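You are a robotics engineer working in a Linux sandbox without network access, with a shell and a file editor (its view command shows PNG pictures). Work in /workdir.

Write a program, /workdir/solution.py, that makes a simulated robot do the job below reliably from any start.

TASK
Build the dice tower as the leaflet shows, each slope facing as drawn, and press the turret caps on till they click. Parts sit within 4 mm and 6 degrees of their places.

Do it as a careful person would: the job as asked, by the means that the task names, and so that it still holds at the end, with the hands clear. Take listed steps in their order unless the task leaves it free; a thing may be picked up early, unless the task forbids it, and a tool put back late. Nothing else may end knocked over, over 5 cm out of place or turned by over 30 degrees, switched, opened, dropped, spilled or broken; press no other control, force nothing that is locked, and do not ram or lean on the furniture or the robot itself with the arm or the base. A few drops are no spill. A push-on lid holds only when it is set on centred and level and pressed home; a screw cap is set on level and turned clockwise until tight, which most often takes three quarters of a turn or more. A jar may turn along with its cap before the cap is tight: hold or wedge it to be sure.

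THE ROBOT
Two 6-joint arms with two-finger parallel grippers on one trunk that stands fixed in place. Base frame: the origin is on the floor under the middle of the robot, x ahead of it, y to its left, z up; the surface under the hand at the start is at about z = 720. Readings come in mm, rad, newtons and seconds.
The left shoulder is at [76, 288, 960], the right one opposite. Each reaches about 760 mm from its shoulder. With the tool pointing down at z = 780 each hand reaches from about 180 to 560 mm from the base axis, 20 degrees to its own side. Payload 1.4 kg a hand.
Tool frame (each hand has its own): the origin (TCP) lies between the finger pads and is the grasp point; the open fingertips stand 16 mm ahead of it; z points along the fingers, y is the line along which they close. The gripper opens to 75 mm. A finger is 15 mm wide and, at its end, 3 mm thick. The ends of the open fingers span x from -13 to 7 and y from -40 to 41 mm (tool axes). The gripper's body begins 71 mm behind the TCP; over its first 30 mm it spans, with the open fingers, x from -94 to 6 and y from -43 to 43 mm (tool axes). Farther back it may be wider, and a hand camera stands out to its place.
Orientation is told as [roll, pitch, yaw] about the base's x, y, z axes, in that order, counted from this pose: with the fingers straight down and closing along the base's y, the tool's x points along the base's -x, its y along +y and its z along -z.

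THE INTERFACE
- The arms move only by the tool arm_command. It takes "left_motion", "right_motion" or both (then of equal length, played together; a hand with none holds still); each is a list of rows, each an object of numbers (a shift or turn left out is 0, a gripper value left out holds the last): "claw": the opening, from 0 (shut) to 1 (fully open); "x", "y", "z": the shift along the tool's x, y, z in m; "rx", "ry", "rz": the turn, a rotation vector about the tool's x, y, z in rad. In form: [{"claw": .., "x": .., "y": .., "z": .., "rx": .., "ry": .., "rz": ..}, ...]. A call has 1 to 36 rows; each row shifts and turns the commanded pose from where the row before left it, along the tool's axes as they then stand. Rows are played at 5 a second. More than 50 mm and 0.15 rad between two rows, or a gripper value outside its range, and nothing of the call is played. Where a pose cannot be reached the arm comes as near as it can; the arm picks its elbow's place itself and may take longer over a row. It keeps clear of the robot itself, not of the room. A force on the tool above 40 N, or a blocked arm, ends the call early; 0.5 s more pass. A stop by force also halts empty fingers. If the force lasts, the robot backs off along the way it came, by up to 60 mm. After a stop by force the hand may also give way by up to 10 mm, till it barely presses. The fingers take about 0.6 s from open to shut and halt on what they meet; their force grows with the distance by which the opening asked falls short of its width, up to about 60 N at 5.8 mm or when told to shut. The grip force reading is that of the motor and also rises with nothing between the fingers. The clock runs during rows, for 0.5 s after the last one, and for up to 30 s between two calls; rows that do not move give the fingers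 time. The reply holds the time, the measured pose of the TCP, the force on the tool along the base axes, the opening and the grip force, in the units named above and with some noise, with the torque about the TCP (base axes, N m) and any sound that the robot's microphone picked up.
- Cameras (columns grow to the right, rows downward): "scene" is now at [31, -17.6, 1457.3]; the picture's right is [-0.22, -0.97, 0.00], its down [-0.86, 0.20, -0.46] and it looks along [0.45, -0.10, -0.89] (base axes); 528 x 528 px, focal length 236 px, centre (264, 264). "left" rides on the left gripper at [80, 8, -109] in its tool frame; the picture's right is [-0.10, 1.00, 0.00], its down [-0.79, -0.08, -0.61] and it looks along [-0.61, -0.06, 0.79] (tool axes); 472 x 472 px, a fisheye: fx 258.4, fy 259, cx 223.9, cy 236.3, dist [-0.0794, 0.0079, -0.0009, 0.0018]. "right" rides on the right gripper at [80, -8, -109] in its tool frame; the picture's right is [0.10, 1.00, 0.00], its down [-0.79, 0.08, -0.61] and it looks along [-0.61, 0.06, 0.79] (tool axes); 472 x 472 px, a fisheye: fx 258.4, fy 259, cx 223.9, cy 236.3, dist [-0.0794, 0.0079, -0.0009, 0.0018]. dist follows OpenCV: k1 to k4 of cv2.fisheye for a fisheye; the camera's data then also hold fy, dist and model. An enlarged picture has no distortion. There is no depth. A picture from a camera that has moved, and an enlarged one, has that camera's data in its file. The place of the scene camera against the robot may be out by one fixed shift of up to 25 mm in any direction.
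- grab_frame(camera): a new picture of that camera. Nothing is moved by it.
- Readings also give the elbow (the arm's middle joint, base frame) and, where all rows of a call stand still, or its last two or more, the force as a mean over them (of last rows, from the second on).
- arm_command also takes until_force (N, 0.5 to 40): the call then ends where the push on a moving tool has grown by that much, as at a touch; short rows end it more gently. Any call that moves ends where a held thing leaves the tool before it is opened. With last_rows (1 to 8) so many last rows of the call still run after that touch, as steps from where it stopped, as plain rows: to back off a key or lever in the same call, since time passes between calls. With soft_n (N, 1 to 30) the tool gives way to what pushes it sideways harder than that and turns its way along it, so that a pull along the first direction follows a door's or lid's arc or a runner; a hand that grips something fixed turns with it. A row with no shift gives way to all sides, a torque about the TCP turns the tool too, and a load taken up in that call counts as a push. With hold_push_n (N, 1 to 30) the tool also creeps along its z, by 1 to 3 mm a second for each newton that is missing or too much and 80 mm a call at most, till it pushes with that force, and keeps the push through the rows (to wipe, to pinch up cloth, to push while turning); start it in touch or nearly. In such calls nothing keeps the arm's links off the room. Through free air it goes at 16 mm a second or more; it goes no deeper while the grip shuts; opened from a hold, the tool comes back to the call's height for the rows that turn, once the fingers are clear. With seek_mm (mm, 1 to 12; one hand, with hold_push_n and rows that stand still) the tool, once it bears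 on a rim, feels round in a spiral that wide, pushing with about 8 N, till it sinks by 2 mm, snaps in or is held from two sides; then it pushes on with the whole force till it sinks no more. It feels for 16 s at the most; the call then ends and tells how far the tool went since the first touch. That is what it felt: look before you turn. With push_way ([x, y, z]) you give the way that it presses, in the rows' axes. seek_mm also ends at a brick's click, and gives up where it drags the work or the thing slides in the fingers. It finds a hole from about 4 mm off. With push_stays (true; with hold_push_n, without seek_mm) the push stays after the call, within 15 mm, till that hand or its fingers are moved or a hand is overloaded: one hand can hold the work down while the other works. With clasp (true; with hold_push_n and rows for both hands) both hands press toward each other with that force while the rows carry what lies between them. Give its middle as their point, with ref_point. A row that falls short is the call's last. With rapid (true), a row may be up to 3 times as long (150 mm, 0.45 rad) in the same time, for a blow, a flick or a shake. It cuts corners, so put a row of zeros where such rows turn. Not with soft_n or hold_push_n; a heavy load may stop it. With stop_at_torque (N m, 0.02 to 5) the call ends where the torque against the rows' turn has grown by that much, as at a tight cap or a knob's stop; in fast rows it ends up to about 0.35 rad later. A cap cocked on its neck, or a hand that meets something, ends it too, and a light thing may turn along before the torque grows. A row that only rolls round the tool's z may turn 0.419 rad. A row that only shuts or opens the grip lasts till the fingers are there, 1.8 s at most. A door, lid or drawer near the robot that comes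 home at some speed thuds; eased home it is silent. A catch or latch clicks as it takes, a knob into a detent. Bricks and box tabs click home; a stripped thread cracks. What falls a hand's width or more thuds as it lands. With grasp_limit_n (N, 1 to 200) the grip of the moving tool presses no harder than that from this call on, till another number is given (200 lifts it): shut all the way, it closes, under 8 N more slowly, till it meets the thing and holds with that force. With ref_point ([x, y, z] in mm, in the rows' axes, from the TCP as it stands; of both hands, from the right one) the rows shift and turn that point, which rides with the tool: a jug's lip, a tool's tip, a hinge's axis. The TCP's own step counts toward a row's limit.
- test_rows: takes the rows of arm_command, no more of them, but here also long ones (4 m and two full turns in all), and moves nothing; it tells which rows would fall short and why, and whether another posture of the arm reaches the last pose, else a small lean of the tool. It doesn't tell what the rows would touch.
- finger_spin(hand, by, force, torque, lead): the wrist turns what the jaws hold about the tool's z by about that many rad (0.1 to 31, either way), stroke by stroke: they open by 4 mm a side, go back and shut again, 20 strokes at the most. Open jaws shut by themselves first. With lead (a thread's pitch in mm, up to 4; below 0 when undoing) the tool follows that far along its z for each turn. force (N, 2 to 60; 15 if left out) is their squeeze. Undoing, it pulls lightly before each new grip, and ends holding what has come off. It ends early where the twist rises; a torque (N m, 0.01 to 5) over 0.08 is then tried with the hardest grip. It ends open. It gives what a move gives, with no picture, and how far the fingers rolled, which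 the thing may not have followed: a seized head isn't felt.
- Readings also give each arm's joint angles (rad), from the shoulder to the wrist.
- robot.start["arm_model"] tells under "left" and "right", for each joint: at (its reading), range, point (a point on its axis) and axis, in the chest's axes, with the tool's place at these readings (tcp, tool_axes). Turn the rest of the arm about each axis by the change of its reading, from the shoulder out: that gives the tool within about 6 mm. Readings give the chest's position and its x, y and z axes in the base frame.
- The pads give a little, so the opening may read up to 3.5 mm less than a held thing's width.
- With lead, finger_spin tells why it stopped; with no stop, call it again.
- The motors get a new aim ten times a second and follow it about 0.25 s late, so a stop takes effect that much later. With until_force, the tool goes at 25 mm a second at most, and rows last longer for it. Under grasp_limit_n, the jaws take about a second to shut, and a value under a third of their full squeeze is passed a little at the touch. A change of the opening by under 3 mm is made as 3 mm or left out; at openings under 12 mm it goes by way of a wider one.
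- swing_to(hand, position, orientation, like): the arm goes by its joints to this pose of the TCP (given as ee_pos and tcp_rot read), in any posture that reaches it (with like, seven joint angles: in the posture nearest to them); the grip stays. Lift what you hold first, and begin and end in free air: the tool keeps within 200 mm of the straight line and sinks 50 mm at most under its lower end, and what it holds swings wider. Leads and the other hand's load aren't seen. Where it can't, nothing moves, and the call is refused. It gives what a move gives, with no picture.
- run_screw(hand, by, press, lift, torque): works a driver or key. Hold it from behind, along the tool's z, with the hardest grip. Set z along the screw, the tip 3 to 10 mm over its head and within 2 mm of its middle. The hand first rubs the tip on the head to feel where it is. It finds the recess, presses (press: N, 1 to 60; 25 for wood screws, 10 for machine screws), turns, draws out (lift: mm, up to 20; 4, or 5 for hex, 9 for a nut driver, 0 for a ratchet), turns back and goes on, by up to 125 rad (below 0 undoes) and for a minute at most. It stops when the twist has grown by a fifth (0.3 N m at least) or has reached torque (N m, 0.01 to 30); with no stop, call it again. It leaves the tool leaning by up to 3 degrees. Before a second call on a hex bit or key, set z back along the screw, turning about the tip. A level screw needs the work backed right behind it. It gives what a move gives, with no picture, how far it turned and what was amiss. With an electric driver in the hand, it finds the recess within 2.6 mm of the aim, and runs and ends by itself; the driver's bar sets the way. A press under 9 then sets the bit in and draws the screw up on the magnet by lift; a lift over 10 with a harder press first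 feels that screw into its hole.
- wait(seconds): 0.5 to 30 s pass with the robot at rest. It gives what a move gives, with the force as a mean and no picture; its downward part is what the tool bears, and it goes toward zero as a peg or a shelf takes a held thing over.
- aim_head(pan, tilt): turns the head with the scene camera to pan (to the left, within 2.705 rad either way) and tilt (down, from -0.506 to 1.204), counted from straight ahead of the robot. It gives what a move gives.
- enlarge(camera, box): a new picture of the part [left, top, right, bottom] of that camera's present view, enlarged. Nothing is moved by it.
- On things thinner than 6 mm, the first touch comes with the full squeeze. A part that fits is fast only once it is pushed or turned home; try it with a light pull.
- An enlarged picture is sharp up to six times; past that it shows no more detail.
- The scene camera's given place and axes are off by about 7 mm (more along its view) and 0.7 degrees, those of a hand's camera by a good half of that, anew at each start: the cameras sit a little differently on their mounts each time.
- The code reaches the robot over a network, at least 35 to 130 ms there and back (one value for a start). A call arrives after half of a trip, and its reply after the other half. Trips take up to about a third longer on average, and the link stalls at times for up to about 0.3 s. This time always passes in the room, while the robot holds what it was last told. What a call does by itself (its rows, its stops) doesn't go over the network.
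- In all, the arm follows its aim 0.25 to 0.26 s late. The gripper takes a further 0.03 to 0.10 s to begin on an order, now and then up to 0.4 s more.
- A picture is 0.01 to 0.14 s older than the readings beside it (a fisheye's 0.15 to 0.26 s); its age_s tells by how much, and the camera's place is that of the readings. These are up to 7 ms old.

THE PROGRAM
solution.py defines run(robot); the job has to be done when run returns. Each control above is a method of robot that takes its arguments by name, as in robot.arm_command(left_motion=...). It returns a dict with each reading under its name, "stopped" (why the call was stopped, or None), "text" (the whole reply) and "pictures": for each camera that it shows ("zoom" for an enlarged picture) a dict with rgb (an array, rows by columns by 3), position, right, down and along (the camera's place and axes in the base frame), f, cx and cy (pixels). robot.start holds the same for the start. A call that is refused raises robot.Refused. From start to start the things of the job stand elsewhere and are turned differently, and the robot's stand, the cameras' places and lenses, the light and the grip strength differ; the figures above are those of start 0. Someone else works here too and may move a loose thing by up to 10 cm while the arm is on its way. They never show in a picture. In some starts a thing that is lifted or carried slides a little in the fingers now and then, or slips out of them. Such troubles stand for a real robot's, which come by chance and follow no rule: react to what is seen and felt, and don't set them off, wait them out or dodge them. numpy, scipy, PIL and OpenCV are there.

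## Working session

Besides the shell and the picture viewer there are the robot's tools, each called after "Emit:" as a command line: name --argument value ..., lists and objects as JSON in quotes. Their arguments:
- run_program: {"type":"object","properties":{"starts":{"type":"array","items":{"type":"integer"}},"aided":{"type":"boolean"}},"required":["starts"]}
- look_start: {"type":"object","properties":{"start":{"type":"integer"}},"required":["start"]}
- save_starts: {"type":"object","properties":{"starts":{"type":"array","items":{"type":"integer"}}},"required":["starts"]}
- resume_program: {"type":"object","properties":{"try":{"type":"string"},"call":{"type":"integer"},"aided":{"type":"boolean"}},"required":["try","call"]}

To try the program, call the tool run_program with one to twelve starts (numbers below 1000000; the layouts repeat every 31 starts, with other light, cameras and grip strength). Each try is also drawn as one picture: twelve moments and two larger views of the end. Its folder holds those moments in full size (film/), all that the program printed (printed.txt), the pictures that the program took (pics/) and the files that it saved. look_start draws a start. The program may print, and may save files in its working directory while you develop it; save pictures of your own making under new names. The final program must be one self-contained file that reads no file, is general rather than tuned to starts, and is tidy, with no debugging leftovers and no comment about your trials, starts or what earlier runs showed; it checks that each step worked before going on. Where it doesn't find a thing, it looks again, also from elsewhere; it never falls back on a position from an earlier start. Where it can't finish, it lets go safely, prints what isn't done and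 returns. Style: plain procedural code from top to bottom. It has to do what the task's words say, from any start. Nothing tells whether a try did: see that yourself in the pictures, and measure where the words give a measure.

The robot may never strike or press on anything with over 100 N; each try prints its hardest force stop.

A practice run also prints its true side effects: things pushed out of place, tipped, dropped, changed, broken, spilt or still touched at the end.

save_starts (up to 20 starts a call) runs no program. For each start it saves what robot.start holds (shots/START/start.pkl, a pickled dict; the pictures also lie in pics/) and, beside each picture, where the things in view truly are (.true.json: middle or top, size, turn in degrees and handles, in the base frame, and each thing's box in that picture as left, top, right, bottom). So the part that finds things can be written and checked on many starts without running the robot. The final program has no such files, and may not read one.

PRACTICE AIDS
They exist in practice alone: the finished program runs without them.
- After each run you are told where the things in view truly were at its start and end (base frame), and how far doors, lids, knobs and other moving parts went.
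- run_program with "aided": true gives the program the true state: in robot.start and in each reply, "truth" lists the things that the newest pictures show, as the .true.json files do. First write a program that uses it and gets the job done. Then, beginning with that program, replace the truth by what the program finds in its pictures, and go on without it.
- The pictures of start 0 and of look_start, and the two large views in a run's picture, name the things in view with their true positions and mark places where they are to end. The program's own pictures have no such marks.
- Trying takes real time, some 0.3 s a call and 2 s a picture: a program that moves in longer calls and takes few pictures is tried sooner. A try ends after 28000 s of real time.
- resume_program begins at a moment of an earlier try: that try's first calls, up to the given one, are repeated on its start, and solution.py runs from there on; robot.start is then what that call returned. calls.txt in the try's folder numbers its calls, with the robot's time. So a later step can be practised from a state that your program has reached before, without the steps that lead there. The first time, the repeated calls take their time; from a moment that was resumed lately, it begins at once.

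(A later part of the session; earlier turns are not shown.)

```bash
cd /workdir && wc -l src/*.py && cat src/9_job.py
```

```text
   100 src/0_head.py
   220 src/1_parts.py
   211 src/2_vision.py
   280 src/3_find.py
   232 src/4_arm.py
   147 src/5_room.py
   122 src/6_look.py
   194 src/7_plan.py
   200 src/8_track.py
   467 src/9_job.py
  2173 total


# ---------------------------------------------------------------- taking and setting down

def even_weights(upright=1.0, span=25.0):
    """How much an error counts along and about the room's axes."""
    return np.diag([1, 1, upright, 25, 25, span])


def find_in_fingers(arm):
    """Sees how the held part lies, which may have slid or swung between the pads; tells whether it shows."""
    part, pad, fits = arm.held, shift(0, 0, PAD), []
    view, screens = hand_view(arm, moved(part.pose, KINDS[part.kind].model.corners), 15), screens_besides(part)
    for swung, doubt in ((0, 2), (0, 6), (-0.2, 4), (0.2, 4), (-0.4, 4), (0.4, 4)):
        pose = hand_pose(arm) @ pad @ turn(Y, swung) @ inverse(pad) @ arm.grip
        fits.append(identify([view], part.kind, pose, doubt, 1.25 * doubt, screens, 0.25, 1))
        if fits[-1][1] > 0.7:
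            break
    pose, quality = max(fits, key=lambda item: item[1] + 0.05 * (item is fits[0]))
    if quality > 0.45:
        set_pose(part, pose)
        arm.grip = inverse(hand_pose(arm)) @ pose
    return quality > 0.45


def check_grip(arm):
    part, before = arm.held, arm.grip
    if not find_in_fingers(arm):
        raise Trouble(f"the {part.kind} does not show in the fingers")
    if not near(part.kind, before, arm.grip, 7, 7):
        raise Replan


def sight_for_taking(arm, part, planned, *doubts):
    if not look_at_part(arm, part, *doubts):
        raise Trouble(f"the {part.kind} is not where it was")
    if not near(part.kind, planned, part.pose, 16, 16):
        raise Replan


def take(arm, part, grasp, tool):
    """Takes a part with the tool at the given pose, and lifts it free. The hand pauses where the room gets narrow."""
    planned, held_at = part.pose, inverse(part.pose) @ tool
    narrow, wide = openings(grasp.width)
    others = [thing for thing in obstacles(arm) if thing is not part]
    room = [room_at(arm, part.kind, grasp, tool, part.rise, gap, others) for gap in (narrow, wide)]
    set_fingers(arm, wide if room[1] > min(4, room[0] - 0.5) else narrow)
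    travel_to(arm, lifted(tool, part.rise))
    sight_for_taking(arm, part, planned, (4, 4, 3), 1 if part.racked else 3, 0.035)
    line_up(arm, lifted(part.pose @ held_at, part.rise), (0, 0, PAD), even_weights(0.3), 2.5)
    heights = np.arange(0, part.rise, 3)
    joints = joints_for(arm, np.array([lifted(part.pose @ held_at, height) for height in heights]))
    tight = heights[clearance(arm, joints, arm.gap, obstacles(arm), floor=False) < 6.5]
    for height, pace in [(tight.max() + 3, 14), (0, 6)] if len(tight) else [(0, 10)]:
        glide(arm, lifted(part.pose @ held_at, height or 1.5), pace, free=height > 0)
        sight_for_taking(arm, part, planned, 1.5, 0.7 if part.racked else 1.5)
        line_up(arm, lifted(part.pose @ held_at, height), (0, 0, PAD), even_weights(0.4 if height else 0.8), 1.1)
    set_fingers(arm, 0)
    if not max(grasp.width - 4, EMPTY) < arm.gap < grasp.width + 3:
        raise Trouble(f"the fingers have missed the {part.kind}")
    arm.held, arm.grip, part.home = part, inverse(held_at), part.pose
    rise, part.rise, part.racked = part.rise, KINDS[part.kind].rise, False
    glide(arm, lifted(hand_pose(arm), rise), 10, free=False)
    check_grip(arm)


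def let_go(arm, rise):
    """Takes all strain off the arm, opens the fingers and draws them up."""
    arm.held = None
    follow(arm, [joints_now(arm)], free=False)
    set_fingers(arm, openings(arm.gap + 1.5)[0])
    glide(arm, lifted(hand_pose(arm), rise), free=False)


def same_turn(kind, pose, like):
    """The pose of a part, turned in the way that looks the same and comes nearest to another pose."""
    turned = pose @ spins(KINDS[kind].folds)
    return untwisted(kind, turned[np.einsum("nij,ij->n", turned[:, :3, :3], like[:3, :3]).argmax()], like)


def lower_onto(arm, pose, rise):
    """Sets the held part down at a pose from right above it, and lets go."""
    goal = same_turn(arm.held.kind, pose, arm.held.pose) @ inverse(arm.grip)
    glide(arm, lifted(goal, 9))
    line_up(arm, lifted(goal, 7), arm.grip[:3, 3], np.diag([0.3, 0.3, 0.5, 50, 50, 20]), 1.3)
    glide(arm, lifted(goal, -5), 4, free=False)
    let_go(arm, rise)


def set_down(arm, place, tool):
    part = arm.held
    travel_to(arm, lifted(tool, place.rise))
    check_grip(arm)
    lower_onto(arm, place.pose, place.rise)
    if not look_at_part(arm, part, (3, 3, 2), 3):
        raise Trouble(f"the {part.kind} does not stand as it was set down")
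    part.sure = True


def put_back(arm):
    """Sets the held part down where it was taken from or, failing that, on free ground as low as the arm can."""
    part, shape, dice, poses = arm.held, KINDS[arm.held.kind].model, world.dice, []
    for place in free_places(part, 200):
        tool = turn(Z, dice.uniform(-np.pi, np.pi)) @ turn(Y, dice.uniform(-0.8, 0.8)) @ DOWN
        pose, spot = tool @ arm.grip, moved(place.pose, shape.middle)
        lowest = min(moved(pose, shape.corners)[:, 2].min(), (HAND_OUTLINE @ tool[2]).min() - 5)
        poses.append(shift(*(spot - moved(pose, shape.middle))[:2], ground(spot) - lowest) @ pose)
    for pose in [part.home, *sorted(poses, key=lambda pose: moved(pose, shape.balance)[2])]:
        joints = joints_for(arm, np.array([lifted(pose, height) for height in (5, 30, part.rise)]) @ inverse(arm.grip))
        if leeway(arm, joints).min() > 0 and clearance(arm, joints, arm.gap, obstacles(arm), part, False).min() > -3:
            travel(arm, joints[-1])
            lower_onto(arm, pose, part.rise)
            part.sure = part.kind == "base"
            return
    raise Trouble(f"no place to set the {part.kind} down")


# ---------------------------------------------------------------- building a part in

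def post_watch(arm, step):
    """Brings the other hand to where its camera sees best how the held part meets its seat."""
    part, edges = arm.held, KINDS[step.kind].model.edges
    seat = same_turn(part.kind, the_base().pose @ step.seat, part.pose)
    hovering, lower = lifted(seat, step.entries[-1] + 4), edges[edges[:, 2] < 30]
    tools = np.array([hovering, seat]) @ inverse(arm.grip)
    marks = moved(hovering, lower[::len(lower) // 30 + 1])
    marks = np.vstack([marks, marks[::2] * (1, 1, 0) + (hovering[2, 3] - 3) * UP])
    postures = [joints for joints in joints_for(arm, tools) if leeway(arm, joints) > -0.1]
    watch(other(arm), part, marks, moved(tools[0], arm.mount[:3, 3]), postures)


def look_at_work(arm, part, point):
    """Fits a part and the tower together, in the pictures of all three cameras.

    Gives the views and how well the part fits.
    """
    base, parts, radius = the_base(), built_in(), max(KINDS[part.kind].model.radius + 15, 80)
    views = [hand_view(arm, point, radius), hand_view(other(arm), point, radius, 2.5, 0.5), head_view(point, 130, 2.5, 0.3)]
    stand = hinge(base.pose, point, 2.0, 0.5)
    tower = [body(KINDS["base"].model, stand)] + [
        body(KINDS[thing.kind].model, stand + hinge(thing.seat, thing.seat[:3, 3], 0.3, 0.4)) for thing in parts]
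    work = body(KINDS[part.kind].model, hinge(part.pose, middle_of(part), 2.0, 2.0))
    screens = screens_besides(base, part, *parts)
    for view, loose in zip(views, (stand[0], views[1].chain[0], views[2].chain[0])):
        search([view], tower, loose, screens + [work], 2000)
    search(views, [work], work.chain[0], screens + tower)
    fit(views, tower + [work], screens, (4, 3, 2, 2))
    if np.average([item.agree for item in tower], weights=[item.count + 1 for item in tower]) < 0.45:
        raise Trouble("the tower is not where it was")
    for thing, fitted in zip(parts, tower[1:]):
        thing.seat = chained(fitted.chain[2:])
        if fitted.count > 200 and fitted.agree < 0.25:
            thing.step, thing.sure = None, False
            raise Trouble(f"the {thing.kind} has left its place")
    set_pose(base, chained(stand))
    part.pose = untwisted(part.kind, chained(work.chain), part.pose)
    for view in views:
        view.chain = [link(chained(view.chain))]
    return views, work.agree


def entry_pose(step, part, height):
    """The pose for a part at a height over its seat, allowing for how the posts that guide it lean."""
    nominal = np.array([(x, y, 167.0) for x, y in step.guides])
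    lean = np.eye(4)
    if len(nominal):
        tops = np.array([moved(post.seat, (0, 0, 159)) for post in all_of("post")])
        tops = tops[length(tops - nominal[:, None]).argmin(1)]
        a, b = ((points - points.mean(0)) @ (1, 1j, 0) for points in (nominal, tops))
        lean = shift(*tops.mean(0)[:2]) @ turn(Z, np.angle(np.vdot(a, b) + 1)) @ shift(*-nominal.mean(0)[:2])
    return same_turn(part.kind, the_base().pose @ lean @ lifted(step.seat, height), part.pose)


def height_over(step, part):
    return moved(inverse(the_base().pose), part.pose[:3, 3])[2] - step.seat[2, 3]


def hover_at(arm, step, entry, within):
    """Lines the held part up just over an entry, such that turning the shoulder alone leads it in.

    Tells how fast that lowers it.
    """
    part = arm.held
    for attempt in range(6):
        if look_at_work(arm, part, entry_pose(step, part, entry)[:3, 3])[1] < 0.45:
            raise Trouble(f"the {part.kind} is not in the fingers as it was")
        arm.grip, pose = inverse(hand_pose(arm)) @ part.pose, entry_pose(step, part, entry)
        joints, foot = joints_for(arm, pose @ inverse(arm.grip)), arm.grip[:3, 3]
        if leeway(arm, joints) < -0.01:
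            raise Trouble(f"the {arm.name} arm cannot hold the {part.kind} over its place")
        sink = jacobian(arm, joints, foot)[:3, 1]
        goal, slant = tool_pose(arm, joints + np.eye(6)[1] * 3.5 / sink[2]), np.eye(6)
        slant[:2, 2] = -sink[:2] / sink[2]
        weights = step.weights[:, None] * np.kron(np.eye(2), pose[:3, :3].T) @ slant
        if length(error_from(arm, goal, foot, weights)) < within * (1.2 + 0.15 * attempt):
            break
        far = length(moved(goal, foot) - part.pose[:3, 3]) > 12
        if far:
            glide(arm, lifted(goal, 2), 10)
        line_up(arm, goal, foot, weights, max(within, 1.3 * far))
    return sink[2]


def push_on(arm, force, point):
    """Pushes with a force from where the tool is."""
    follow(arm, [joints_now(arm)], beyond=strain(arm, joints_now(arm), np.array(force, float), point), free=False)


def jiggle(arm, step, down, aside):
    """Bears down on the held part while pushing it round in circles and twisting it to and fro."""
    joints, angles = joints_now(arm), np.arange(1, 17) * np.pi / 8
    across = aside * np.c_[np.cos(2 * angles), np.sin(2 * angles)] * step.weights[:2] @ arm.held.pose[:2, :2].T
    wrenches = np.c_[across, np.full(16, -down), np.zeros((16, 2)), 1.3 * aside * step.span * np.sin(angles)]
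    rest = arm.reading + arm.trail.mean(0) + load_strain(arm, joints)
    loose = rest + np.eye(6)[1] * (arm.trail[1] - arm.trail[0]) / 2
    send(arm, [*(loose + wrenches @ jacobian(arm, joints, arm.grip[:3, 3]) / STIFFNESS), rest])


def lower_to(arm, step, height):
    """Slides the held part down to a height over its seat, and eases it on where it sticks. Tells if it got there."""
    part, stalls = arm.held, 0
    while stalls < 3:
        before = height_over(step, part)
        if before < height + (2 if height == 0 else 3):
            return True
        next_height = max(before - 30, height - (3 if height == 0 else 0))
        glide(arm, entry_pose(step, part, next_height) @ inverse(arm.grip), 7, free=False)
        if before - height_over(step, part) < max(0.3 * (before - next_height), 1):
            stalls += 1
            for angle in np.arange(4) * np.pi / 2 + stalls * np.pi / 4:
                push_on(arm, (1.8 * np.cos(angle), 1.8 * np.sin(angle), -4 - 2 * stalls), arm.grip[:3, 3])
                if height_over(step, part) < max(before - 4, height + 2):
                    break
    return False


def press_cap(arm, step, clicks):
    """Presses harder and harder till there is a further click."""
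    for force in (6, 11, 16, 21, 26, 31):
        if world.clicks == clicks:
            push_on(arm, (0, 0, -force), arm.grip[:3, 3])
    return world.clicks > clicks or height_over(step, arm.held) < 1.5


def slide_in(arm, step):
    """Leads the held part through its entries and down to its seat. Tells if it got there."""
    clicks = world.clicks
    for entry, then in zip(step.entries, [height + 8 for height in step.entries[1:]] + [0]):
        sink = hover_at(arm, step, entry, step.within if then == 0 else 1.3)
        depth = height_over(step, arm.held) - entry + 5
        follow(arm, joints_now(arm) - np.outer(eased(3), np.eye(6)[1]) * depth / sink, free=False)
        if step.kind == "cap":
            return lower_to(arm, step, 4) and press_cap(arm, step, clicks)
        if not lower_to(arm, step, then):
            return False
    push_on(arm, (0, 0, -6), arm.grip[:3, 3])
    return True


def note_if_seated(part, step):
    """Notes a part as built in if it lies in its place; tells whether it does."""
    seat = inverse(the_base().pose) @ part.pose
    if near(part.kind, step.seat, seat, 3, 4.5):
        part.step, part.seat = step, seat
    return part.step is step


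def check_seat(arm, part, step):
    """Looks whether a part that has been let go sits in its place, if need be again from elsewhere."""
    seat = same_turn(part.kind, step.seat, inverse(the_base().pose) @ part.pose)
    for again in (False, True):
        if again:
            watch(arm, part, marks_on(part), (hand_pose(other(arm)) @ other(arm).mount)[:3, 3], [joints_now(other(arm))])
        views, quality = look_at_work(arm, part, middle_of(part))
        seated = body(KINDS[part.kind].model, hinge(the_base().pose @ seat, middle_of(part), 0.4, 0.4))
        fit(views, [seated], screens_besides(part), (3, 2, 2))
        if seated.agree > quality - 0.02:
            part.pose, quality = chained(seated.chain), seated.agree
        if quality > 0.45 and note_if_seated(part, step):
            return
    raise Trouble(f"the {part.kind} does not sit right")


def build_in(arm, place, tool):
    part, step = arm.held, place.step
    travel_to(arm, shift(*place.aside, place.rise) @ tool)
    check_grip(arm)
    post_watch(arm, step)
    for _ in range(3):
        if slide_in(arm, step):
            break
        glide(arm, lifted(hand_pose(arm), step.entries[0] + 14 - height_over(step, part)), 8, free=False)
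    else:
        raise Trouble(f"the {part.kind} does not go into its place")
    part.rise = place.rise
    let_go(arm, min(place.rise, 153 - step.seat[2, 3] if step.kind in ("ramp", "chute") else 70) + 10)
    check_seat(arm, part, step)


# ---------------------------------------------------------------- the job

def hop(parts, goals):
    """Moves the first of the parts that can be taken one hop toward one of the goals; tells whether it is there."""
    for part in parts:
        holder = holder_of(part)
        if not holder and not part.sure:
            look_closely(part)
            raise Replan
        if not holder and not part.racked:
            set_pose(part, settled(part.kind, part.pose, 5))
        plan = plan_for(part, goals)
        if plan:
            break
        if holder:
            put_back(holder)
            raise Replan
    else:
        raise Trouble(f"no way to take the {parts[0].kind}")
    arm, grasp, start, place, end = plan
    try:
        park(other(arm))
        if not holder:
            take(arm, part, grasp, start)
        (build_in if place.step else set_down)(arm, place, end)
    except Trouble:
        part.failures.append(arm.name)
        part.sure = part.racked or part.kind == "base"
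        raise
    return place in goals


def back_off(arm):
    """After trouble: strikes off a part that has fallen, opens the fingers unless they hold one, and rises clear."""
    if arm.held and arm.gap < EMPTY:
        part, arm.held = arm.held, None
        if part.kind == "base":
            set_pose(part, shift(*part.pose[:2, 3], TABLE) @ turn(Z, heading(part.pose)))
        else:
            world.things.remove(part)
    if arm.held:
        find_in_fingers(arm)
    elif EMPTY < arm.gap < OPEN - 10:
        set_fingers(arm, openings(arm.gap)[0])
    for _ in range(8):
        higher = lifted(hand_pose(arm), 25)
        room = clearance(arm, joints_now(arm)[None], arm.gap, obstacles(arm), arm.held)[0]
        if room > 18 or leeway(arm, joints_for(arm, higher)) < 0:
            break
        glide(arm, higher, free=False)


def building_site():
    """The best place for the base where both arms reach every seat, and the parts that are in its way."""
    sites = np.array([shift(x, y) @ turn(Z, yaw) for x, y, yaw in product(
        (340, 360, 380, 400, 420), range(-170, 20, 20), (-0.35, -0.22, -0.08))])
    found = []
    for pose in set_on_table("base", sites):
        there = [new_thing("base", pose)]
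        in_the_way = [part for part in loose_parts()
                      if distances(moved(part.pose, KINDS[part.kind].model.corners), there, 99).min() < 45]
        work = sum(10 if part.racked else 1 for part in in_the_way) + 0.7 * (not near("base", the_base().pose, pose, 20, 7))
        awkward = length((pose[:2, 3] - (380, -75)) / 70) + abs(heading(pose) + 0.22) * 3
        found.append((work + awkward, pose, in_the_way))
    if not found:
        raise Trouble("there is no level place to build on")
    return min(found, key=lambda item: item[0])[1:]


def ready_base():
    """Tells whether the base stands free on the building site; if not, makes one hop toward that."""
    base, held = the_base(), next((arm.held for arm in world.arms if arm.held), None)
    world.site, in_the_way = building_site()
    if near("base", base.pose, world.site, 20, 7) and (held.kind == STEPS[0].kind if held else not in_the_way):
        return True
    part = held or (in_the_way + [base])[0]
    if part is base:
        hop([base], [place_at(world.site, KINDS["base"].rise)])
    else:
        places = free_places(part, 300)
        for place in places:
            place.cost += max(min(length(place.pose[:2, 3] - arm.root[:2, 3]) for arm in world.arms) - 380, 0) / 20
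        hop([part], sorted(places, key=lambda place: place.cost)[:40])
    return False


def do_step():
    """One hop toward having the first open step done; tells whether it is."""
    if not built_in() and not ready_base():
        return False
    step = open_steps()[0]
    for arm in world.arms:
        if arm.held and arm.held.kind != step.kind:
            put_back(arm)
    parts = [part for part in all_of(step.kind) if not part.step]
    if not parts:
        hunt(step.kind)
        return False
    if any(part.sure and not holder_of(part) and note_if_seated(part, step) for part in parts):
        return True
    seat = seat_place(step, the_base().pose)
    parts.sort(key=lambda part: (len(part.failures) // 2, length(middle_of(part) - seat.pose[:3, 3])))
    begun = [part for part in parts if holder_of(part)] + [part for part in parts if near(step.kind, seat.pose, part.pose, 40, 30)]
    return hop(begun[:1] or parts, [seat])


def persist():
    """Works at the next step till it is done, and takes stock anew after each trouble."""
    troubles, upset = 0, False
    for _ in range(36):
        try:
            if upset:
                for arm in world.arms:
                    back_off(arm)
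                survey()
                upset = False
            if do_step():
                return
        except Replan:
            continue
        except (Trouble, ValueError) as trouble:
            troubles, upset = troubles + 1, True
            if troubles > 8:
                raise Trouble(trouble)
            print(f"Trying again: {trouble}.")
    raise Trouble("no progress")


def withdraw(arm):
    """Sets down what the hand still holds, and takes it clear of the tower."""
    try:
        if open_steps():
            back_off(arm)
        if arm.held:
            put_back(arm)
        park(arm)
    except Trouble as trouble:
        print(f"The {arm.name} hand is not clear: {trouble}.")


def set_up(robot):
    world.robot, world.lenses, world.dice = robot, robot.start["pictures"], np.random.default_rng(0)
    world.arms = [new_arm("left", 1), new_arm("right", -1)]
    world.things = [new_thing(kind, shift(0, 0, TABLE)) for kind in ("mast", "trunk")]
    world.mirages, world.boards, world.clicks = [], [], 0
    world.grasps = {kind: grasps_of(kind) for kind in HOLDS}
    note(robot.start)
    for arm in world.arms:
        arm.mount = inverse(hand_pose(arm)) @ camera_pose(world.lenses[arm.name])
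    for arm in world.arms:
        aim_afresh(arm)


def run(robot):
    set_up(robot)
    try:
        get_bearings()
        for _ in range(2 * len(STEPS)):
            if open_steps():
                persist()
    except Trouble as trouble:
        print(f"Stopped: {trouble}.")
    for arm in world.arms:
        withdraw(arm)
    if open_steps():
        print(f"Not built in: {', '.join(step.kind for step in open_steps())}.")
    else:
        print("The tower is built.")
```

```bash
cd /workdir && cat src/0_head.py src/1_parts.py src/4_arm.py
```

```text
"""Builds the dice tower of the leaflet.

Every part is found by fitting its edge model to the pictures. The base is set down where both
arms reach it well. Each part is then taken, lined up over its place under the eyes of both hand
cameras, lowered and checked. Lengths are in mm, angles in rad, and poses are 4 x 4 matrices.
"""
from itertools import product

import cv2
import numpy as np
from scipy.optimize import least_squares
from scipy.spatial import ConvexHull
from scipy.spatial.transform import Rotation

TABLE = 720.0
BOARD = 8.0
X, Y, Z = 0, 1, 2
UP = np.array([0.0, 0.0, 1.0])
SIGNS = (-1, 1)


class Record:
    """A plain set of named values."""

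    def __init__(self, **values):
        self.__dict__.update(values)


class Trouble(Exception):
    """A step did not work as it should."""


class Replan(Exception):
    """A part lies otherwise than the plan assumed."""


world = Record()


# ---------------------------------------------------------------- poses

def shift(x=0.0, y=0.0, z=0.0):
    T = np.eye(4)
    T[:3, 3] = x, y, z
    return T


def turn(axis, angle):
    """A turn about one axis; an array of angles gives an array of poses."""
    T = np.tile(np.eye(4), np.shape(angle) + (1, 1))
    i, j = (axis + 1) % 3, (axis + 2) % 3
    T[..., i, i] = T[..., j, j] = np.cos(angle)
    T[..., j, i] = np.sin(angle)
    T[..., i, j] = -np.sin(angle)
    return T


def inverse(T):
    out = T.copy()
    out[..., :3, :3] = np.swapaxes(T[..., :3, :3], -1, -2)
    out[..., :3, 3] = -np.einsum("...ij,...j->...i", out[..., :3, :3], T[..., :3, 3])
    return out


def moved(T, points):
    points = np.asarray(points, float)
    if points.ndim == 1:
        return T[..., :3, :3] @ points + T[..., :3, 3]
    return points @ np.swapaxes(T[..., :3, :3], -1, -2) + T[..., None, :3, 3]


def lifted(pose, height):
    return shift(0, 0, height) @ pose


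def from_step(step):
    """The pose of six numbers: a shift and a rotation vector."""
    T = shift(*step[:3])
    T[:3, :3] = Rotation.from_rotvec(step[3:]).as_matrix()
    return T


def to_step(T):
    return np.r_[T[:3, 3], Rotation.from_matrix(T[:3, :3]).as_rotvec()]


def length(v):
    return np.linalg.norm(v, axis=-1)


def unit(v):
    return v / (length(v)[..., None] + 1e-12)


def heading(T):
    return np.arctan2(T[1, 0], T[0, 0])


def spins(count, axis=Z):
    return turn(axis, np.arange(count) * 2 * np.pi / count)


# ---------------------------------------------------------------- models of the parts

def solid(points, paint=None):
    """A convex piece: its planes, its edges with the normals on both sides, and spots on its faces."""
    points = np.array(points, float)
    hull = ConvexHull(points)
    normals = hull.equations[:, :3]
    lines = [(points[corners[k - 1]], points[corners[k - 2]], normals[i], normals[j])
             for i, (corners, beside) in enumerate(zip(hull.simplices, hull.neighbors))
             for k, j in enumerate(beside) if j > i and normals[i] @ normals[j] < 0.9999]
    planes = hull.equations[np.unique(hull.equations.round(4) + 0.0, axis=0, return_index=True)[1]]
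    corners = points[hull.simplices]
    areas = length(np.cross(corners[:, 1] - corners[:, 0], corners[:, 2] - corners[:, 0]))
    dice = np.random.default_rng(0)
    faces = dice.choice(len(areas), min(int(hull.area / 16) + 1, 12000), p=areas / areas.sum())
    spots = np.einsum("ni,nij->nj", dice.dirichlet((1, 1, 1), len(faces)), corners[faces])
    return Record(planes=planes, points=points, lines=lines, spots=spots, normals=normals[faces], paint=paint,
                  volume=hull.volume)


def block(xs, ys, zs, paint=None):
    return solid(list(product(xs, ys, zs)), paint)


def prism(profile, ys, paint):
    return solid([(x, y, z) for x, z in profile for y in ys], paint)


def rod(x, y, profile, paint=None):
    return solid([(x + r * np.cos(a), y + r * np.sin(a), z)
                  for r, z in profile for a in np.arange(24) * np.pi / 12], paint)


def outline(points, side=1):
    """The rim of a hole or patch in a level face that looks up (side 1) or down (-1)."""
    points = np.array(points, float)
    return Record(planes=None, lines=[(a, b, side * UP, side * UP) for a, b in zip(points, np.roll(points, -1, 0))])


def square(x, y, z, half, side=1):
    return outline([(x + a * half, y + b * half, z) for a, b in ((-1, -1), (1, -1), (1, 1), (-1, 1))], side)


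def circle(x, y, z, radius, side=1):
    return outline([(x + radius * np.cos(a), y + radius * np.sin(a), z) for a in np.arange(16) * np.pi / 8], side)


def inside(solids, points):
    hit = np.zeros(len(points), bool)
    for piece in solids:
        hit |= (points @ piece.planes[:, :3].T + piece.planes[:, 3]).max(1) < 0
    return hit


def model(pieces, spacing=2.0):
    """Joins pieces: points along the edges that show, spots on the outer faces, and boxes to keep clear of."""
    solids = [piece for piece in pieces if piece.planes is not None]
    rows = []
    for piece in pieces:
        for a, b, left, right in piece.lines:
            count = max(1, round(length(b - a) / spacing))
            rows += [np.r_[a + (b - a) * (k + 0.5) / count, unit(b - a), left, right] for k in range(count)]
    edges, along, left, right = np.split(np.array(rows), 4, axis=1)
    bend = (left * right).sum(1)
    filled = sum(inside(solids, edges + 0.1 * (i * left + j * right)) for i, j in ((1, 1), (1, -1), (-1, 1)))
    keep = (bend > 0.9999) | (filled % 2 == 0) | (bend > 0.3) & ~inside(solids, edges + 0.1 * (left + right))
    spots = np.vstack([piece.spots for piece in solids])
    normals = np.vstack([piece.normals for piece in solids])
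    paints = np.concatenate([[piece.paint] * len(piece.spots) for piece in solids])
    outer = np.random.default_rng(0).permutation(np.flatnonzero(~inside(solids, spots + 0.1 * normals)))
    corners, volumes = np.vstack([piece.points for piece in solids]), [piece.volume for piece in solids]
    return Record(solids=solids, edges=edges[keep], along=along[keep], left=left[keep], right=right[keep],
                  smooth=((bend > 0.8) & (bend < 0.9999))[keep],
                  spots=spots[outer], normals=normals[outer], paints=paints[outer],
                  corners=corners, middle=(corners.min(0) + corners.max(0)) / 2,
                  radius=length(np.ptp(corners, axis=0)) / 2, volume=sum(volumes),
                  balance=np.average([piece.points.mean(0) for piece in solids], 0, volumes),
                  boxes=np.array([(piece.points.min(0), piece.points.max(0)) for piece in solids]))


def base_pieces():
    pieces = [block((-62, 62), (-62, 62), (3, 23), "brown"), block((62, 170), (-52, 52), (3, 9), "felt"),
              block((170, 186), (-52, 52), (3, 8), "brown"), block((-50, 174), (-50, 50), (0, 3), "brown")]
    pieces[-1].lines = []
    for s in SIGNS:
        pieces += [block((62, 170.5), (s * 52, s * 62), (3, 30), "brown"),
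                   block((170.5, 177.5), (s * 57, s * 62), (3, 30), "brown"),
                   block((177.5, 186), (s * 52, s * 62), (3, 30), "brown"),
                   rod(0, s * 23.5, [(3, 23), (3, 143), (1.5, 145)], "dowel"),
                   square(45, s * 45, 23, 9.3), square(-45, s * 45, 23, 9.3)]
    return pieces


def slope_model(paint, profile):
    pieces = [prism(profile, (-18, 18), "pale")]
    for s in SIGNS:
        pieces += [block((-33, 33), (s * 18, s * 29), (0, 44), paint),
                   circle(0, s * 23.5, 44, 3.65), circle(0, s * 23.5, 0, 3.65, -1)]
    return model(pieces)


def post_model():
    pieces = [block((-9, 9), (-9, 9), (0, 14), "wood"), block((-4.5, 4.5), (-4.5, 4.5), (14, 150), "wood"),
              rod(0, 0, [(4, 150), (4, 168.5), (2.3, 171)], "wood")]
    for a, b in product(SIGNS, SIGNS):
        pieces.append(solid([(a * x, b * y, z) for z, *sides in ((14, 2.55, 9), (147, 2.55, 9), (150, 3.55, 8.3))
                             for x in sides for y in sides], "wood"))
    return model(pieces)


def plate_model(paint, half, thick, height, foot=(3, 6), head=(3, 6), notch=(0, 0)):
    """An upright plate with cut corners and perhaps a notch in its lower edge."""
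    side = [(half - foot[0], 0), (half, foot[1]), (half, height - head[1]), (half - head[0], height)]
    ys = (-thick / 2, thick / 2)
    if not notch[0]:
        return model([prism([(s * x, z) for s in SIGNS for x, z in side], ys, paint)])
    legs = [prism([(s * x, z) for x, z in side + [(notch[0], height), (notch[0], 0)]], ys, paint) for s in SIGNS]
    return model(legs + [block((-notch[0], notch[0]), ys, (notch[1], height), paint)])


def crown_model():
    pieces = [square(a * 45, b * 45, z, 4.8, side) for a, b in product(SIGNS, SIGNS) for z, side in ((10, 1), (0, -1))]
    for s in SIGNS:
        pieces += [block((-58, 58), (s * 30, s * 58), (0, 10), "grey"), block((s * 30, s * 58), (-30, 30), (0, 10), "grey"),
                   block((-16, 16), (s * 46, s * 58), (10, 26), "grey"), block((s * 46, s * 58), (-16, 16), (10, 26), "grey")]
    return model(pieces)


CAP_PROFILE = [(11, 0), (11, 13), (1.4, 30.3), (0.9, 30.6)]


def cap_model():
    return model([rod(0, 0, CAP_PROFILE, "blue"), circle(0, 0, 0, 4.1, -1)], 1.5)


def rack_model(stock):
    pieces = [block((-40, 240), (-120, 120), (0, BOARD), "board"), block((-20, 20), (-102.5, 102.5), (BOARD, 22), "board")]
    return model(pieces + [solid(moved(pose, piece.points), piece.paint)
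                           for kind, pose in stock for piece in KINDS[kind].model.solids], 5.0)


def finger_model(side):
    """In the tool's frame, with the fingers shut. Only the edges of its tapered end are looked for."""
    sections = [(16, -5.3, 0, 2.8), (4, -16.6, 0, 5), (-8, -27.4, 0.7, 7), (-22, -39.8, 1.5, 12.1),
                (-38, -55.3, 2.7, 19.4), (-52, -72, 3.5, 26), (-71, -94, 3.5, 24)]
    rings = [[(x, side * y, z) for x in (back, 5.6) for y in (inner, outer)] for z, back, inner, outer in sections]
    pieces = [solid(a + b) for a, b in zip(rings, rings[1:])]
    for piece in pieces[4:]:
        piece.lines = []
    return model(pieces)


def hand_model():
    return model([block((-94, 6), (-45, 45), (-101, -71)), block((-78, -10), (-34, 34), (-200, -101)),
                  block((-10, 82), (-16, 16), (-150, -125)), block((82, 108), (-24, 24), (-142, -111))], 50)


def kind_of(shape, paint=None, folds=1, rests=(), lookalikes=(), rise=55, berth=0):
    """folds: how many turns about its z look the same; rests: how it may lie other than upright; lookalikes: turns
    about its middle that leave its outline much the same; rise: how far the hand has to go up to be clear of it;
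    berth: the further room that an arm has to leave around it."""
    about = shift(*shape.middle)
    return Record(model=shape, paint=paint, folds=folds, rests=[np.eye(4), *rests], rise=rise, berth=berth,
                  lookalikes=[about @ flip @ inverse(about) for flip in lookalikes])


UPRIGHT, OVER, BACKWARD, FLAT, PRONE = np.eye(4), turn(X, np.pi), turn(Z, np.pi), turn(X, np.pi / 2), turn(Y, np.pi / 2)
SIDEWAYS = [FLAT, inverse(FLAT), PRONE, inverse(PRONE)]
TUMBLED, FLIPS = [OVER, *SIDEWAYS], [BACKWARD, OVER, BACKWARD @ OVER]
KINDS = dict(
    base=kind_of(model(base_pieces(), 3.0), "brown"),
    ramp=kind_of(slope_model("green", [(-33, 0), (-33, 36), (33, 1), (33, 0)]), "green", 1, TUMBLED, FLIPS),
    chute=kind_of(slope_model("orange", [(-33, 43.5), (8, 20), (5.5, 15.7), (-33, 37.8)]), "orange", 1, TUMBLED, FLIPS),
    post=kind_of(post_model(), "wood", 4, [PRONE], [OVER], 85),
    wall=kind_of(plate_model("brick", 40, 4, 133), "brick", 2, [FLAT]),
    window=kind_of(plate_model("glass", 40, 4, 133), "glass", 2, [FLAT]),
    gate=kind_of(plate_model("red", 40, 4, 133, notch=(24, 36)), "red", 2, [FLAT], [OVER]),
    crown=kind_of(crown_model(), "grey", 4, [OVER]),
    cap=kind_of(cap_model(), "blue", 12, [PRONE, turn(Y, 2.08)]),
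    fence=kind_of(plate_model("yellow", 56.5, 6, 34, (2.5, 3), (2.5, 3)), "yellow", 2, [FLAT]))

PANELS = ("wall", "window", "gate")
STOCK = ([("post", shift(0, y, BOARD)) for y in (82.5, 27.5, -27.5, -82.5)]
         + [("wall", shift(180, y, BOARD)) for y in (82.5, 27.5, -27.5, -82.5)]
         + [("fence", shift(65, 42.5, BOARD) @ turn(Z, np.pi / 2))])
KINDS.update(rack=kind_of(rack_model([]), "board"), full_rack=kind_of(rack_model(STOCK), "board"),
             leaflet=kind_of(model([block((19 * k, 170), (-215, 215), (33 * k, 33 * k + 33)) for k in range(8)], 50), berth=8),
             mast=kind_of(model([block((-60, 70), (-50, 50), (0, 800))], 50), berth=25),
             trunk=kind_of(model([block((-100, 165), (-520, 520), (65, 160))], 100), berth=10),
             clutter=kind_of(model([block((180, 900), (-700, 700), (0, 160))], 200)),
             hand=kind_of(hand_model(), berth=25),
             finger_a=kind_of(finger_model(-1), berth=25), finger_b=kind_of(finger_model(1), berth=25),
             wrist=kind_of(model([block((-126, 11), (-44, 44), (-86, 44))], 50), berth=20),
             limb=kind_of(model([block((-45, 45), (-45, 45), (-30, 280))], 50), berth=25))


def step_of(kind, seat, entries, span, within, guides=(), aside=(0, 0), lean=1.0, weights=(1, 1, 0.25, 25, 25)):
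    """seat: the part's pose on the base; entries: the heights over it at which it meets what guides it; span: half
    the width of that fit; within: how exactly it has to meet; guides: the corners whose posts it fits on or between;
    weights: how much an error counts along the part's axes and about its level ones."""
    return Record(kind=kind, seat=seat, entries=entries, span=span, within=within, guides=guides, aside=aside, lean=lean,
                  weights=np.array([*weights, max(span, 4)]))


# The leaflet's steps. The base's x runs from the tower to the tray, and an unturned slope falls along it.
CORNERS = ((45, 45), (-45, 45), (45, -45), (-45, -45))
CROSSWISE = turn(Z, np.pi / 2)
STEPS = [step_of("ramp", shift(0, 0, 23), [122], 24, 0.7),
         step_of("chute", shift(0, 0, 67) @ BACKWARD, [78], 24, 0.7),
         step_of("chute", shift(0, 0, 111), [34], 24, 0.7),
         *[step_of("post", shift(x, y, 8), [15], 12, 0.35, aside=(x / 2, y / 2)) for x, y in CORNERS],
         step_of("wall", shift(0, 45, 23), [156, 135], 40, 0.6, CORNERS[:2]),
         step_of("wall", shift(-45, 0, 23) @ CROSSWISE, [156, 135], 40, 0.6, CORNERS[1::2]),
         step_of("window", shift(0, -45, 23), [156, 135], 40, 0.6, CORNERS[2:]),
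         step_of("gate", shift(45, 0, 23) @ CROSSWISE, [156, 135], 40, 0.6, CORNERS[::2]),
         step_of("crown", shift(0, 0, 158), [21], 55, 0.75, CORNERS),
         *[step_of("cap", shift(x, y, 168), [11], 0, 0.55, [(x, y)], lean=0.42) for x, y in CORNERS],
         step_of("fence", shift(174, 0, 8) @ CROSSWISE, [22], 55, 0.4, weights=(0.3, 1, 0.2, 10, 12))]


# ---------------------------------------------------------------- the arms

AXES = (Z, Y, Y, Y, X, Z)
LINKS = (shift(20), shift(0, 0, 264), shift(-60, 0, 245), shift(0, 0, 74), shift(), shift(44, 0, 166.3))
LOWEST = np.array([-1.7, -0.9, 0.42, -1.5, -1.5, -2.02])
HIGHEST = np.array([1.7, 2.0, 2.7, 1.5, 1.5, 2.02])
STIFFNESS = np.array([80e3, 80e3, 80e3, 11e3, 11e3, 11e3])
# How far a joint trails its aim when it turns back and when it turns on, and how widely it lands.
TRAIL = np.array([(-5.5, -22, -21, -16, -13, -10), (5.5, 21, 15, 13.5, 13, 10)]) / 1000
SCATTER = np.array([1.7, 3.3, 4.5, 3.7, 2.0, 2.3]) / 1000
# By what share of a row the joints of the wrist lag behind the others.
LAG = np.array([0, 0, 0, 0.6, 0.65, 0.65])
DOWN = np.diag([-1.0, 1.0, -1.0, 1.0])
OPEN, EMPTY = 75.0, 0.4
NEWTONS_PER_MM3 = 1.1e-5


def new_arm(name, side):
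    """offsets: true joint angles less those read; mount: the camera in the tool's frame; grip: the held part in it."""
    return Record(name=name, side=side, root=shift(60, 300 * side, 960), offsets=np.zeros(6), trail=TRAIL.copy(),
                  mount=None, reading=None, aim=None, gap=OPEN, held=None, grip=None)


def other(arm):
    return next(item for item in world.arms if item is not arm)


def arm_frames(arm, joints):
    """The frame at each joint and, last, that of the tool."""
    frames = [np.broadcast_to(arm.root, joints.shape[:-1] + (4, 4))]
    for k, (axis, onward) in enumerate(zip(AXES, LINKS)):
        frames.append(frames[-1] @ turn(axis, joints[..., k]) @ onward)
    return frames


def tool_pose(arm, joints):
    return arm_frames(arm, joints)[-1]


def joints_now(arm):
    return arm.reading + arm.offsets


def hand_pose(arm):
    return tool_pose(arm, joints_now(arm))


def joints_for(arm, pose):
    """The joint angles for poses of the tool; nan where a pose is too far away."""
    wrist = moved(pose, -LINKS[5][:3, 3]) - arm.root[:3, 3]
    bearing = np.arctan2(wrist[..., 1], wrist[..., 0])
    local = turn(Z, -bearing) @ pose
    lean, pitch = -np.arcsin(local[..., 1, 2].clip(-1, 1)), np.arctan2(local[..., 0, 2], local[..., 2, 2]) % (2 * np.pi)
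    rest = turn(X, -lean) @ turn(Y, -pitch) @ local
    x = np.hypot(wrist[..., 0], wrist[..., 1]) - LINKS[0][0, 3] - LINKS[3][2, 3] * np.sin(pitch)
    z = wrist[..., 2] - LINKS[3][2, 3] * np.cos(pitch)
    upper, fore = LINKS[1][2, 3], length(LINKS[2][:3, 3])
    cosine = (x ** 2 + z ** 2 - upper ** 2 - fore ** 2) / (2 * upper * fore)
    bend = np.arccos(np.where(np.abs(cosine) <= 1, cosine, np.nan))
    shoulder = np.arctan2(x, z) - np.arctan2(fore * np.sin(bend), upper + fore * np.cos(bend))
    elbow = bend - np.arctan2(LINKS[2][0, 3], LINKS[2][2, 3])
    return np.stack([bearing, shoulder, elbow, pitch - shoulder - elbow, lean, np.arctan2(rest[..., 1, 0], rest[..., 0, 0])], -1)


def leeway(arm, joints):
    """How far the joints are from the nearest end of their ranges; below zero where they are out of range."""
    reading = joints - arm.offsets
    return np.nan_to_num(np.minimum(reading - LOWEST, HIGHEST - reading).min(-1), nan=-1.0)


def joints_near(arm, pose, start):
    """The joint angles for a pose; where it is out of range, those from which the fingers come nearest to it."""
    joints, low, high = joints_for(arm, pose), LOWEST + arm.offsets, HIGHEST + arm.offsets
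    if leeway(arm, joints) >= 0:
        return joints
    return least_squares(lambda joints: to_step(inverse(pose) @ tool_pose(arm, joints)) * (1, 1, 1, 60, 60, 60),
                         np.clip(start, low + 0.001, high - 0.001), bounds=(low, high), max_nfev=40).x


def jacobian(arm, joints, point):
    """How a point that rides with the tool, given in the tool's frame, shifts and turns with each joint."""
    *frames, tool = arm_frames(arm, joints)
    axes = np.stack([frame[..., :3, axis] for frame, axis in zip(frames, AXES)], -2)
    levers = moved(tool, point)[..., None, :] - np.stack([frame[..., :3, 3] for frame in frames], -2)
    return np.swapaxes(np.concatenate([np.cross(axes, levers), axes], -1), -1, -2)


def strain(arm, joints, force, point):
    """How far the joints have to be aimed beyond where they are, to push with a force at a point of the tool."""
    return force @ jacobian(arm, joints, point)[..., :3, :] / STIFFNESS


def load_strain(arm, joints):
    if arm.held is None:
        return np.zeros_like(joints)
    shape = KINDS[arm.held.kind].model
    return strain(arm, joints, NEWTONS_PER_MM3 * shape.volume * UP, moved(arm.grip, shape.balance))


def read_pose(reply, arm):
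    roll, pitch, yaw = reply[arm.name + "_tcp_rot"]
    return shift(*reply[arm.name + "_ee_pos"]) @ turn(Z, yaw) @ turn(Y, pitch) @ turn(X, roll) @ DOWN


def note(reply):
    """Takes over the readings of a reply."""
    world.clicks += any(sound in (reply.get("heard") or "") for sound in ("snap", "click"))
    for arm in world.arms:
        arm.reading, arm.gap = joints_for(arm, read_pose(reply, arm)), reply[arm.name + "_finger_gap"]
        if arm.held is not None:
            arm.held.pose = hand_pose(arm) @ arm.grip
    return reply


def aim_afresh(arm):
    """Aims the arm at where it is, so that its aim is known."""
    aim = arm.reading + arm.trail.mean(0) + load_strain(arm, joints_now(arm))
    pose = tool_pose(arm, aim)
    angles = Rotation.from_matrix((pose @ DOWN)[:3, :3]).as_euler("xyz")
    try:
        note(world.robot.swing_to(hand=arm.name, position=pose[:3, 3].tolist(), orientation=angles.tolist()))
        arm.aim = aim
    except world.robot.Refused:
        arm.aim = arm.reading


def send(arm, aims, gap=None):
    """Plays joint aims as rows. Raises Trouble if the robot stops or falls short on the way."""
    rows, pose = [], tool_pose(arm, arm.aim)
    for aim in aims:
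        step = to_step(inverse(pose) @ tool_pose(arm, aim))
        count = int(max(length(step[:3]) / 45, length(step[3:]) / 0.135)) + 1
        for after in tool_pose(arm, np.linspace(arm.aim, aim, count + 1)[1:]):
            step = to_step(inverse(pose) @ after) / (1000, 1000, 1000, 1, 1, 1)
            rows.append(dict(zip(("x", "y", "z", "rx", "ry", "rz"), step.tolist())))
            pose = after
        arm.aim = aim
    if gap is not None:
        rows[0]["claw"] = float(np.clip(gap / OPEN, 0, 1))
    for first in range(0, len(rows), 36):
        try:
            reply = note(world.robot.arm_command(**{arm.name + "_motion": rows[first:first + 36]}))
            stopped = reply["stopped"] or "out of reach" * ("out of reach" in reply["text"])
        except world.robot.Refused as refusal:
            stopped = f"refused: {refusal}"
        if stopped:
            aim_afresh(arm)
            raise Trouble(f"the {arm.name} arm did not get there ({stopped})")


def follow(arm, path, beyond=0.0, free=True):
    """Goes through joint angles, one a row. Each joint is aimed ahead by what it trails, and slackened at the end.

    beyond is a further strain, for pushing. A move through free air also teaches how far the joints trail.
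    """
    points = np.vstack([joints_now(arm), path])
    ways = np.sign(np.diff(points, axis=0)) * (np.ptp(points, axis=0) > 0.001)
    aims = points[1:] - arm.offsets + load_strain(arm, points[1:]) + arm.trail.mean(0) + beyond
    ahead = aims + ways * (arm.trail[1] - arm.trail[0]) / 2
    ahead[:-1] += LAG * np.diff(ahead, axis=0)
    send(arm, np.clip([*ahead, *[ahead[-1]] * 3, aims[-1]], LOWEST - 0.025, HIGHEST + 0.025))
    if free:
        miss = points[-1] - joints_now(arm)
        if np.abs(miss).max() > 0.12:
            aim_afresh(arm)
            raise Trouble(f"something holds the {arm.name} arm back")
        arm.trail += 0.35 * np.clip(miss, -0.012, 0.012) * (ways[-1] == np.array([[-1], [1]]))


def eased(count):
    """Shares of a way, in so many rows, that start and end slowly."""
    return (1 - np.cos(np.pi * np.arange(1, count + 1) / count)) / 2


def swing(arm, start, goal):
    """The rows of a straight way in the joints."""
    poses = tool_pose(arm, np.linspace(start, goal, 9))
    steps = np.array([to_step(step) for step in inverse(poses[:-1]) @ poses[1:]])
    count = int(max(length(steps[:, :3]).sum() / 28, length(steps[:, 3:]).sum() / 0.09)) + 2
    return start + eased(count)[:, None] * (goal - start)


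def line(arm, goal, pace):
    """The rows of a straight way of the tool to a pose, with about so many mm in each."""
    start = hand_pose(arm)
    step = to_step(inverse(start) @ goal)
    count = int(max(length(step[:3]) / pace, length(step[3:]) / 0.08)) + 1
    rows = [joints_now(arm)]
    for share in eased(count):
        rows.append(joints_near(arm, start @ from_step(step * share), rows[-1]))
    return rows[1:]


def glide(arm, goal, pace=14.0, **options):
    follow(arm, line(arm, goal, pace), **options)


def set_fingers(arm, gap):
    send(arm, [arm.aim] * 4, gap)


JOINT_SETS = [np.flatnonzero(used) for used in product((0, 1), repeat=6)][1:]


def error_from(arm, goal, point, weights):
    """The weighted shift and turn that would bring a point of the tool to where it is with the tool at a goal."""
    pose = hand_pose(arm)
    return weights @ np.r_[moved(goal, point) - moved(pose, point), to_step(goal @ inverse(pose))[3:]]


def line_up(arm, goal, point, weights, within):
    """Nudges the tool to a pose till the weighted error of a point of it is within bounds; tells that error.

    A joint that is moved lands a little off and the others stay put, so each nudge moves as few as will do.
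    """
    for attempt in range(12):
        joints, error = joints_now(arm), error_from(arm, goal, point, weights)
        if length(error) < within * (1 + attempt / 12):
            break
        effect, options = weights @ jacobian(arm, joints, point), []
        for used in JOINT_SETS:
            change = np.zeros(6)
            change[used] = np.linalg.lstsq(effect[:, used], error, rcond=None)[0]
            left, spread = length(error - effect @ change), effect[:, used] * (SCATTER[used] + 0.03 * np.abs(change[used]))
            if left < 0.75 * length(error) and leeway(arm, joints + change) > min(leeway(arm, joints), 0) - 0.01:
                options.append((left ** 2 + 0.6 * (spread ** 2).sum(), joints + change))
        if not options:
            break
        follow(arm, [min(options, key=lambda item: item[0])[1]])
    return length(error)
```

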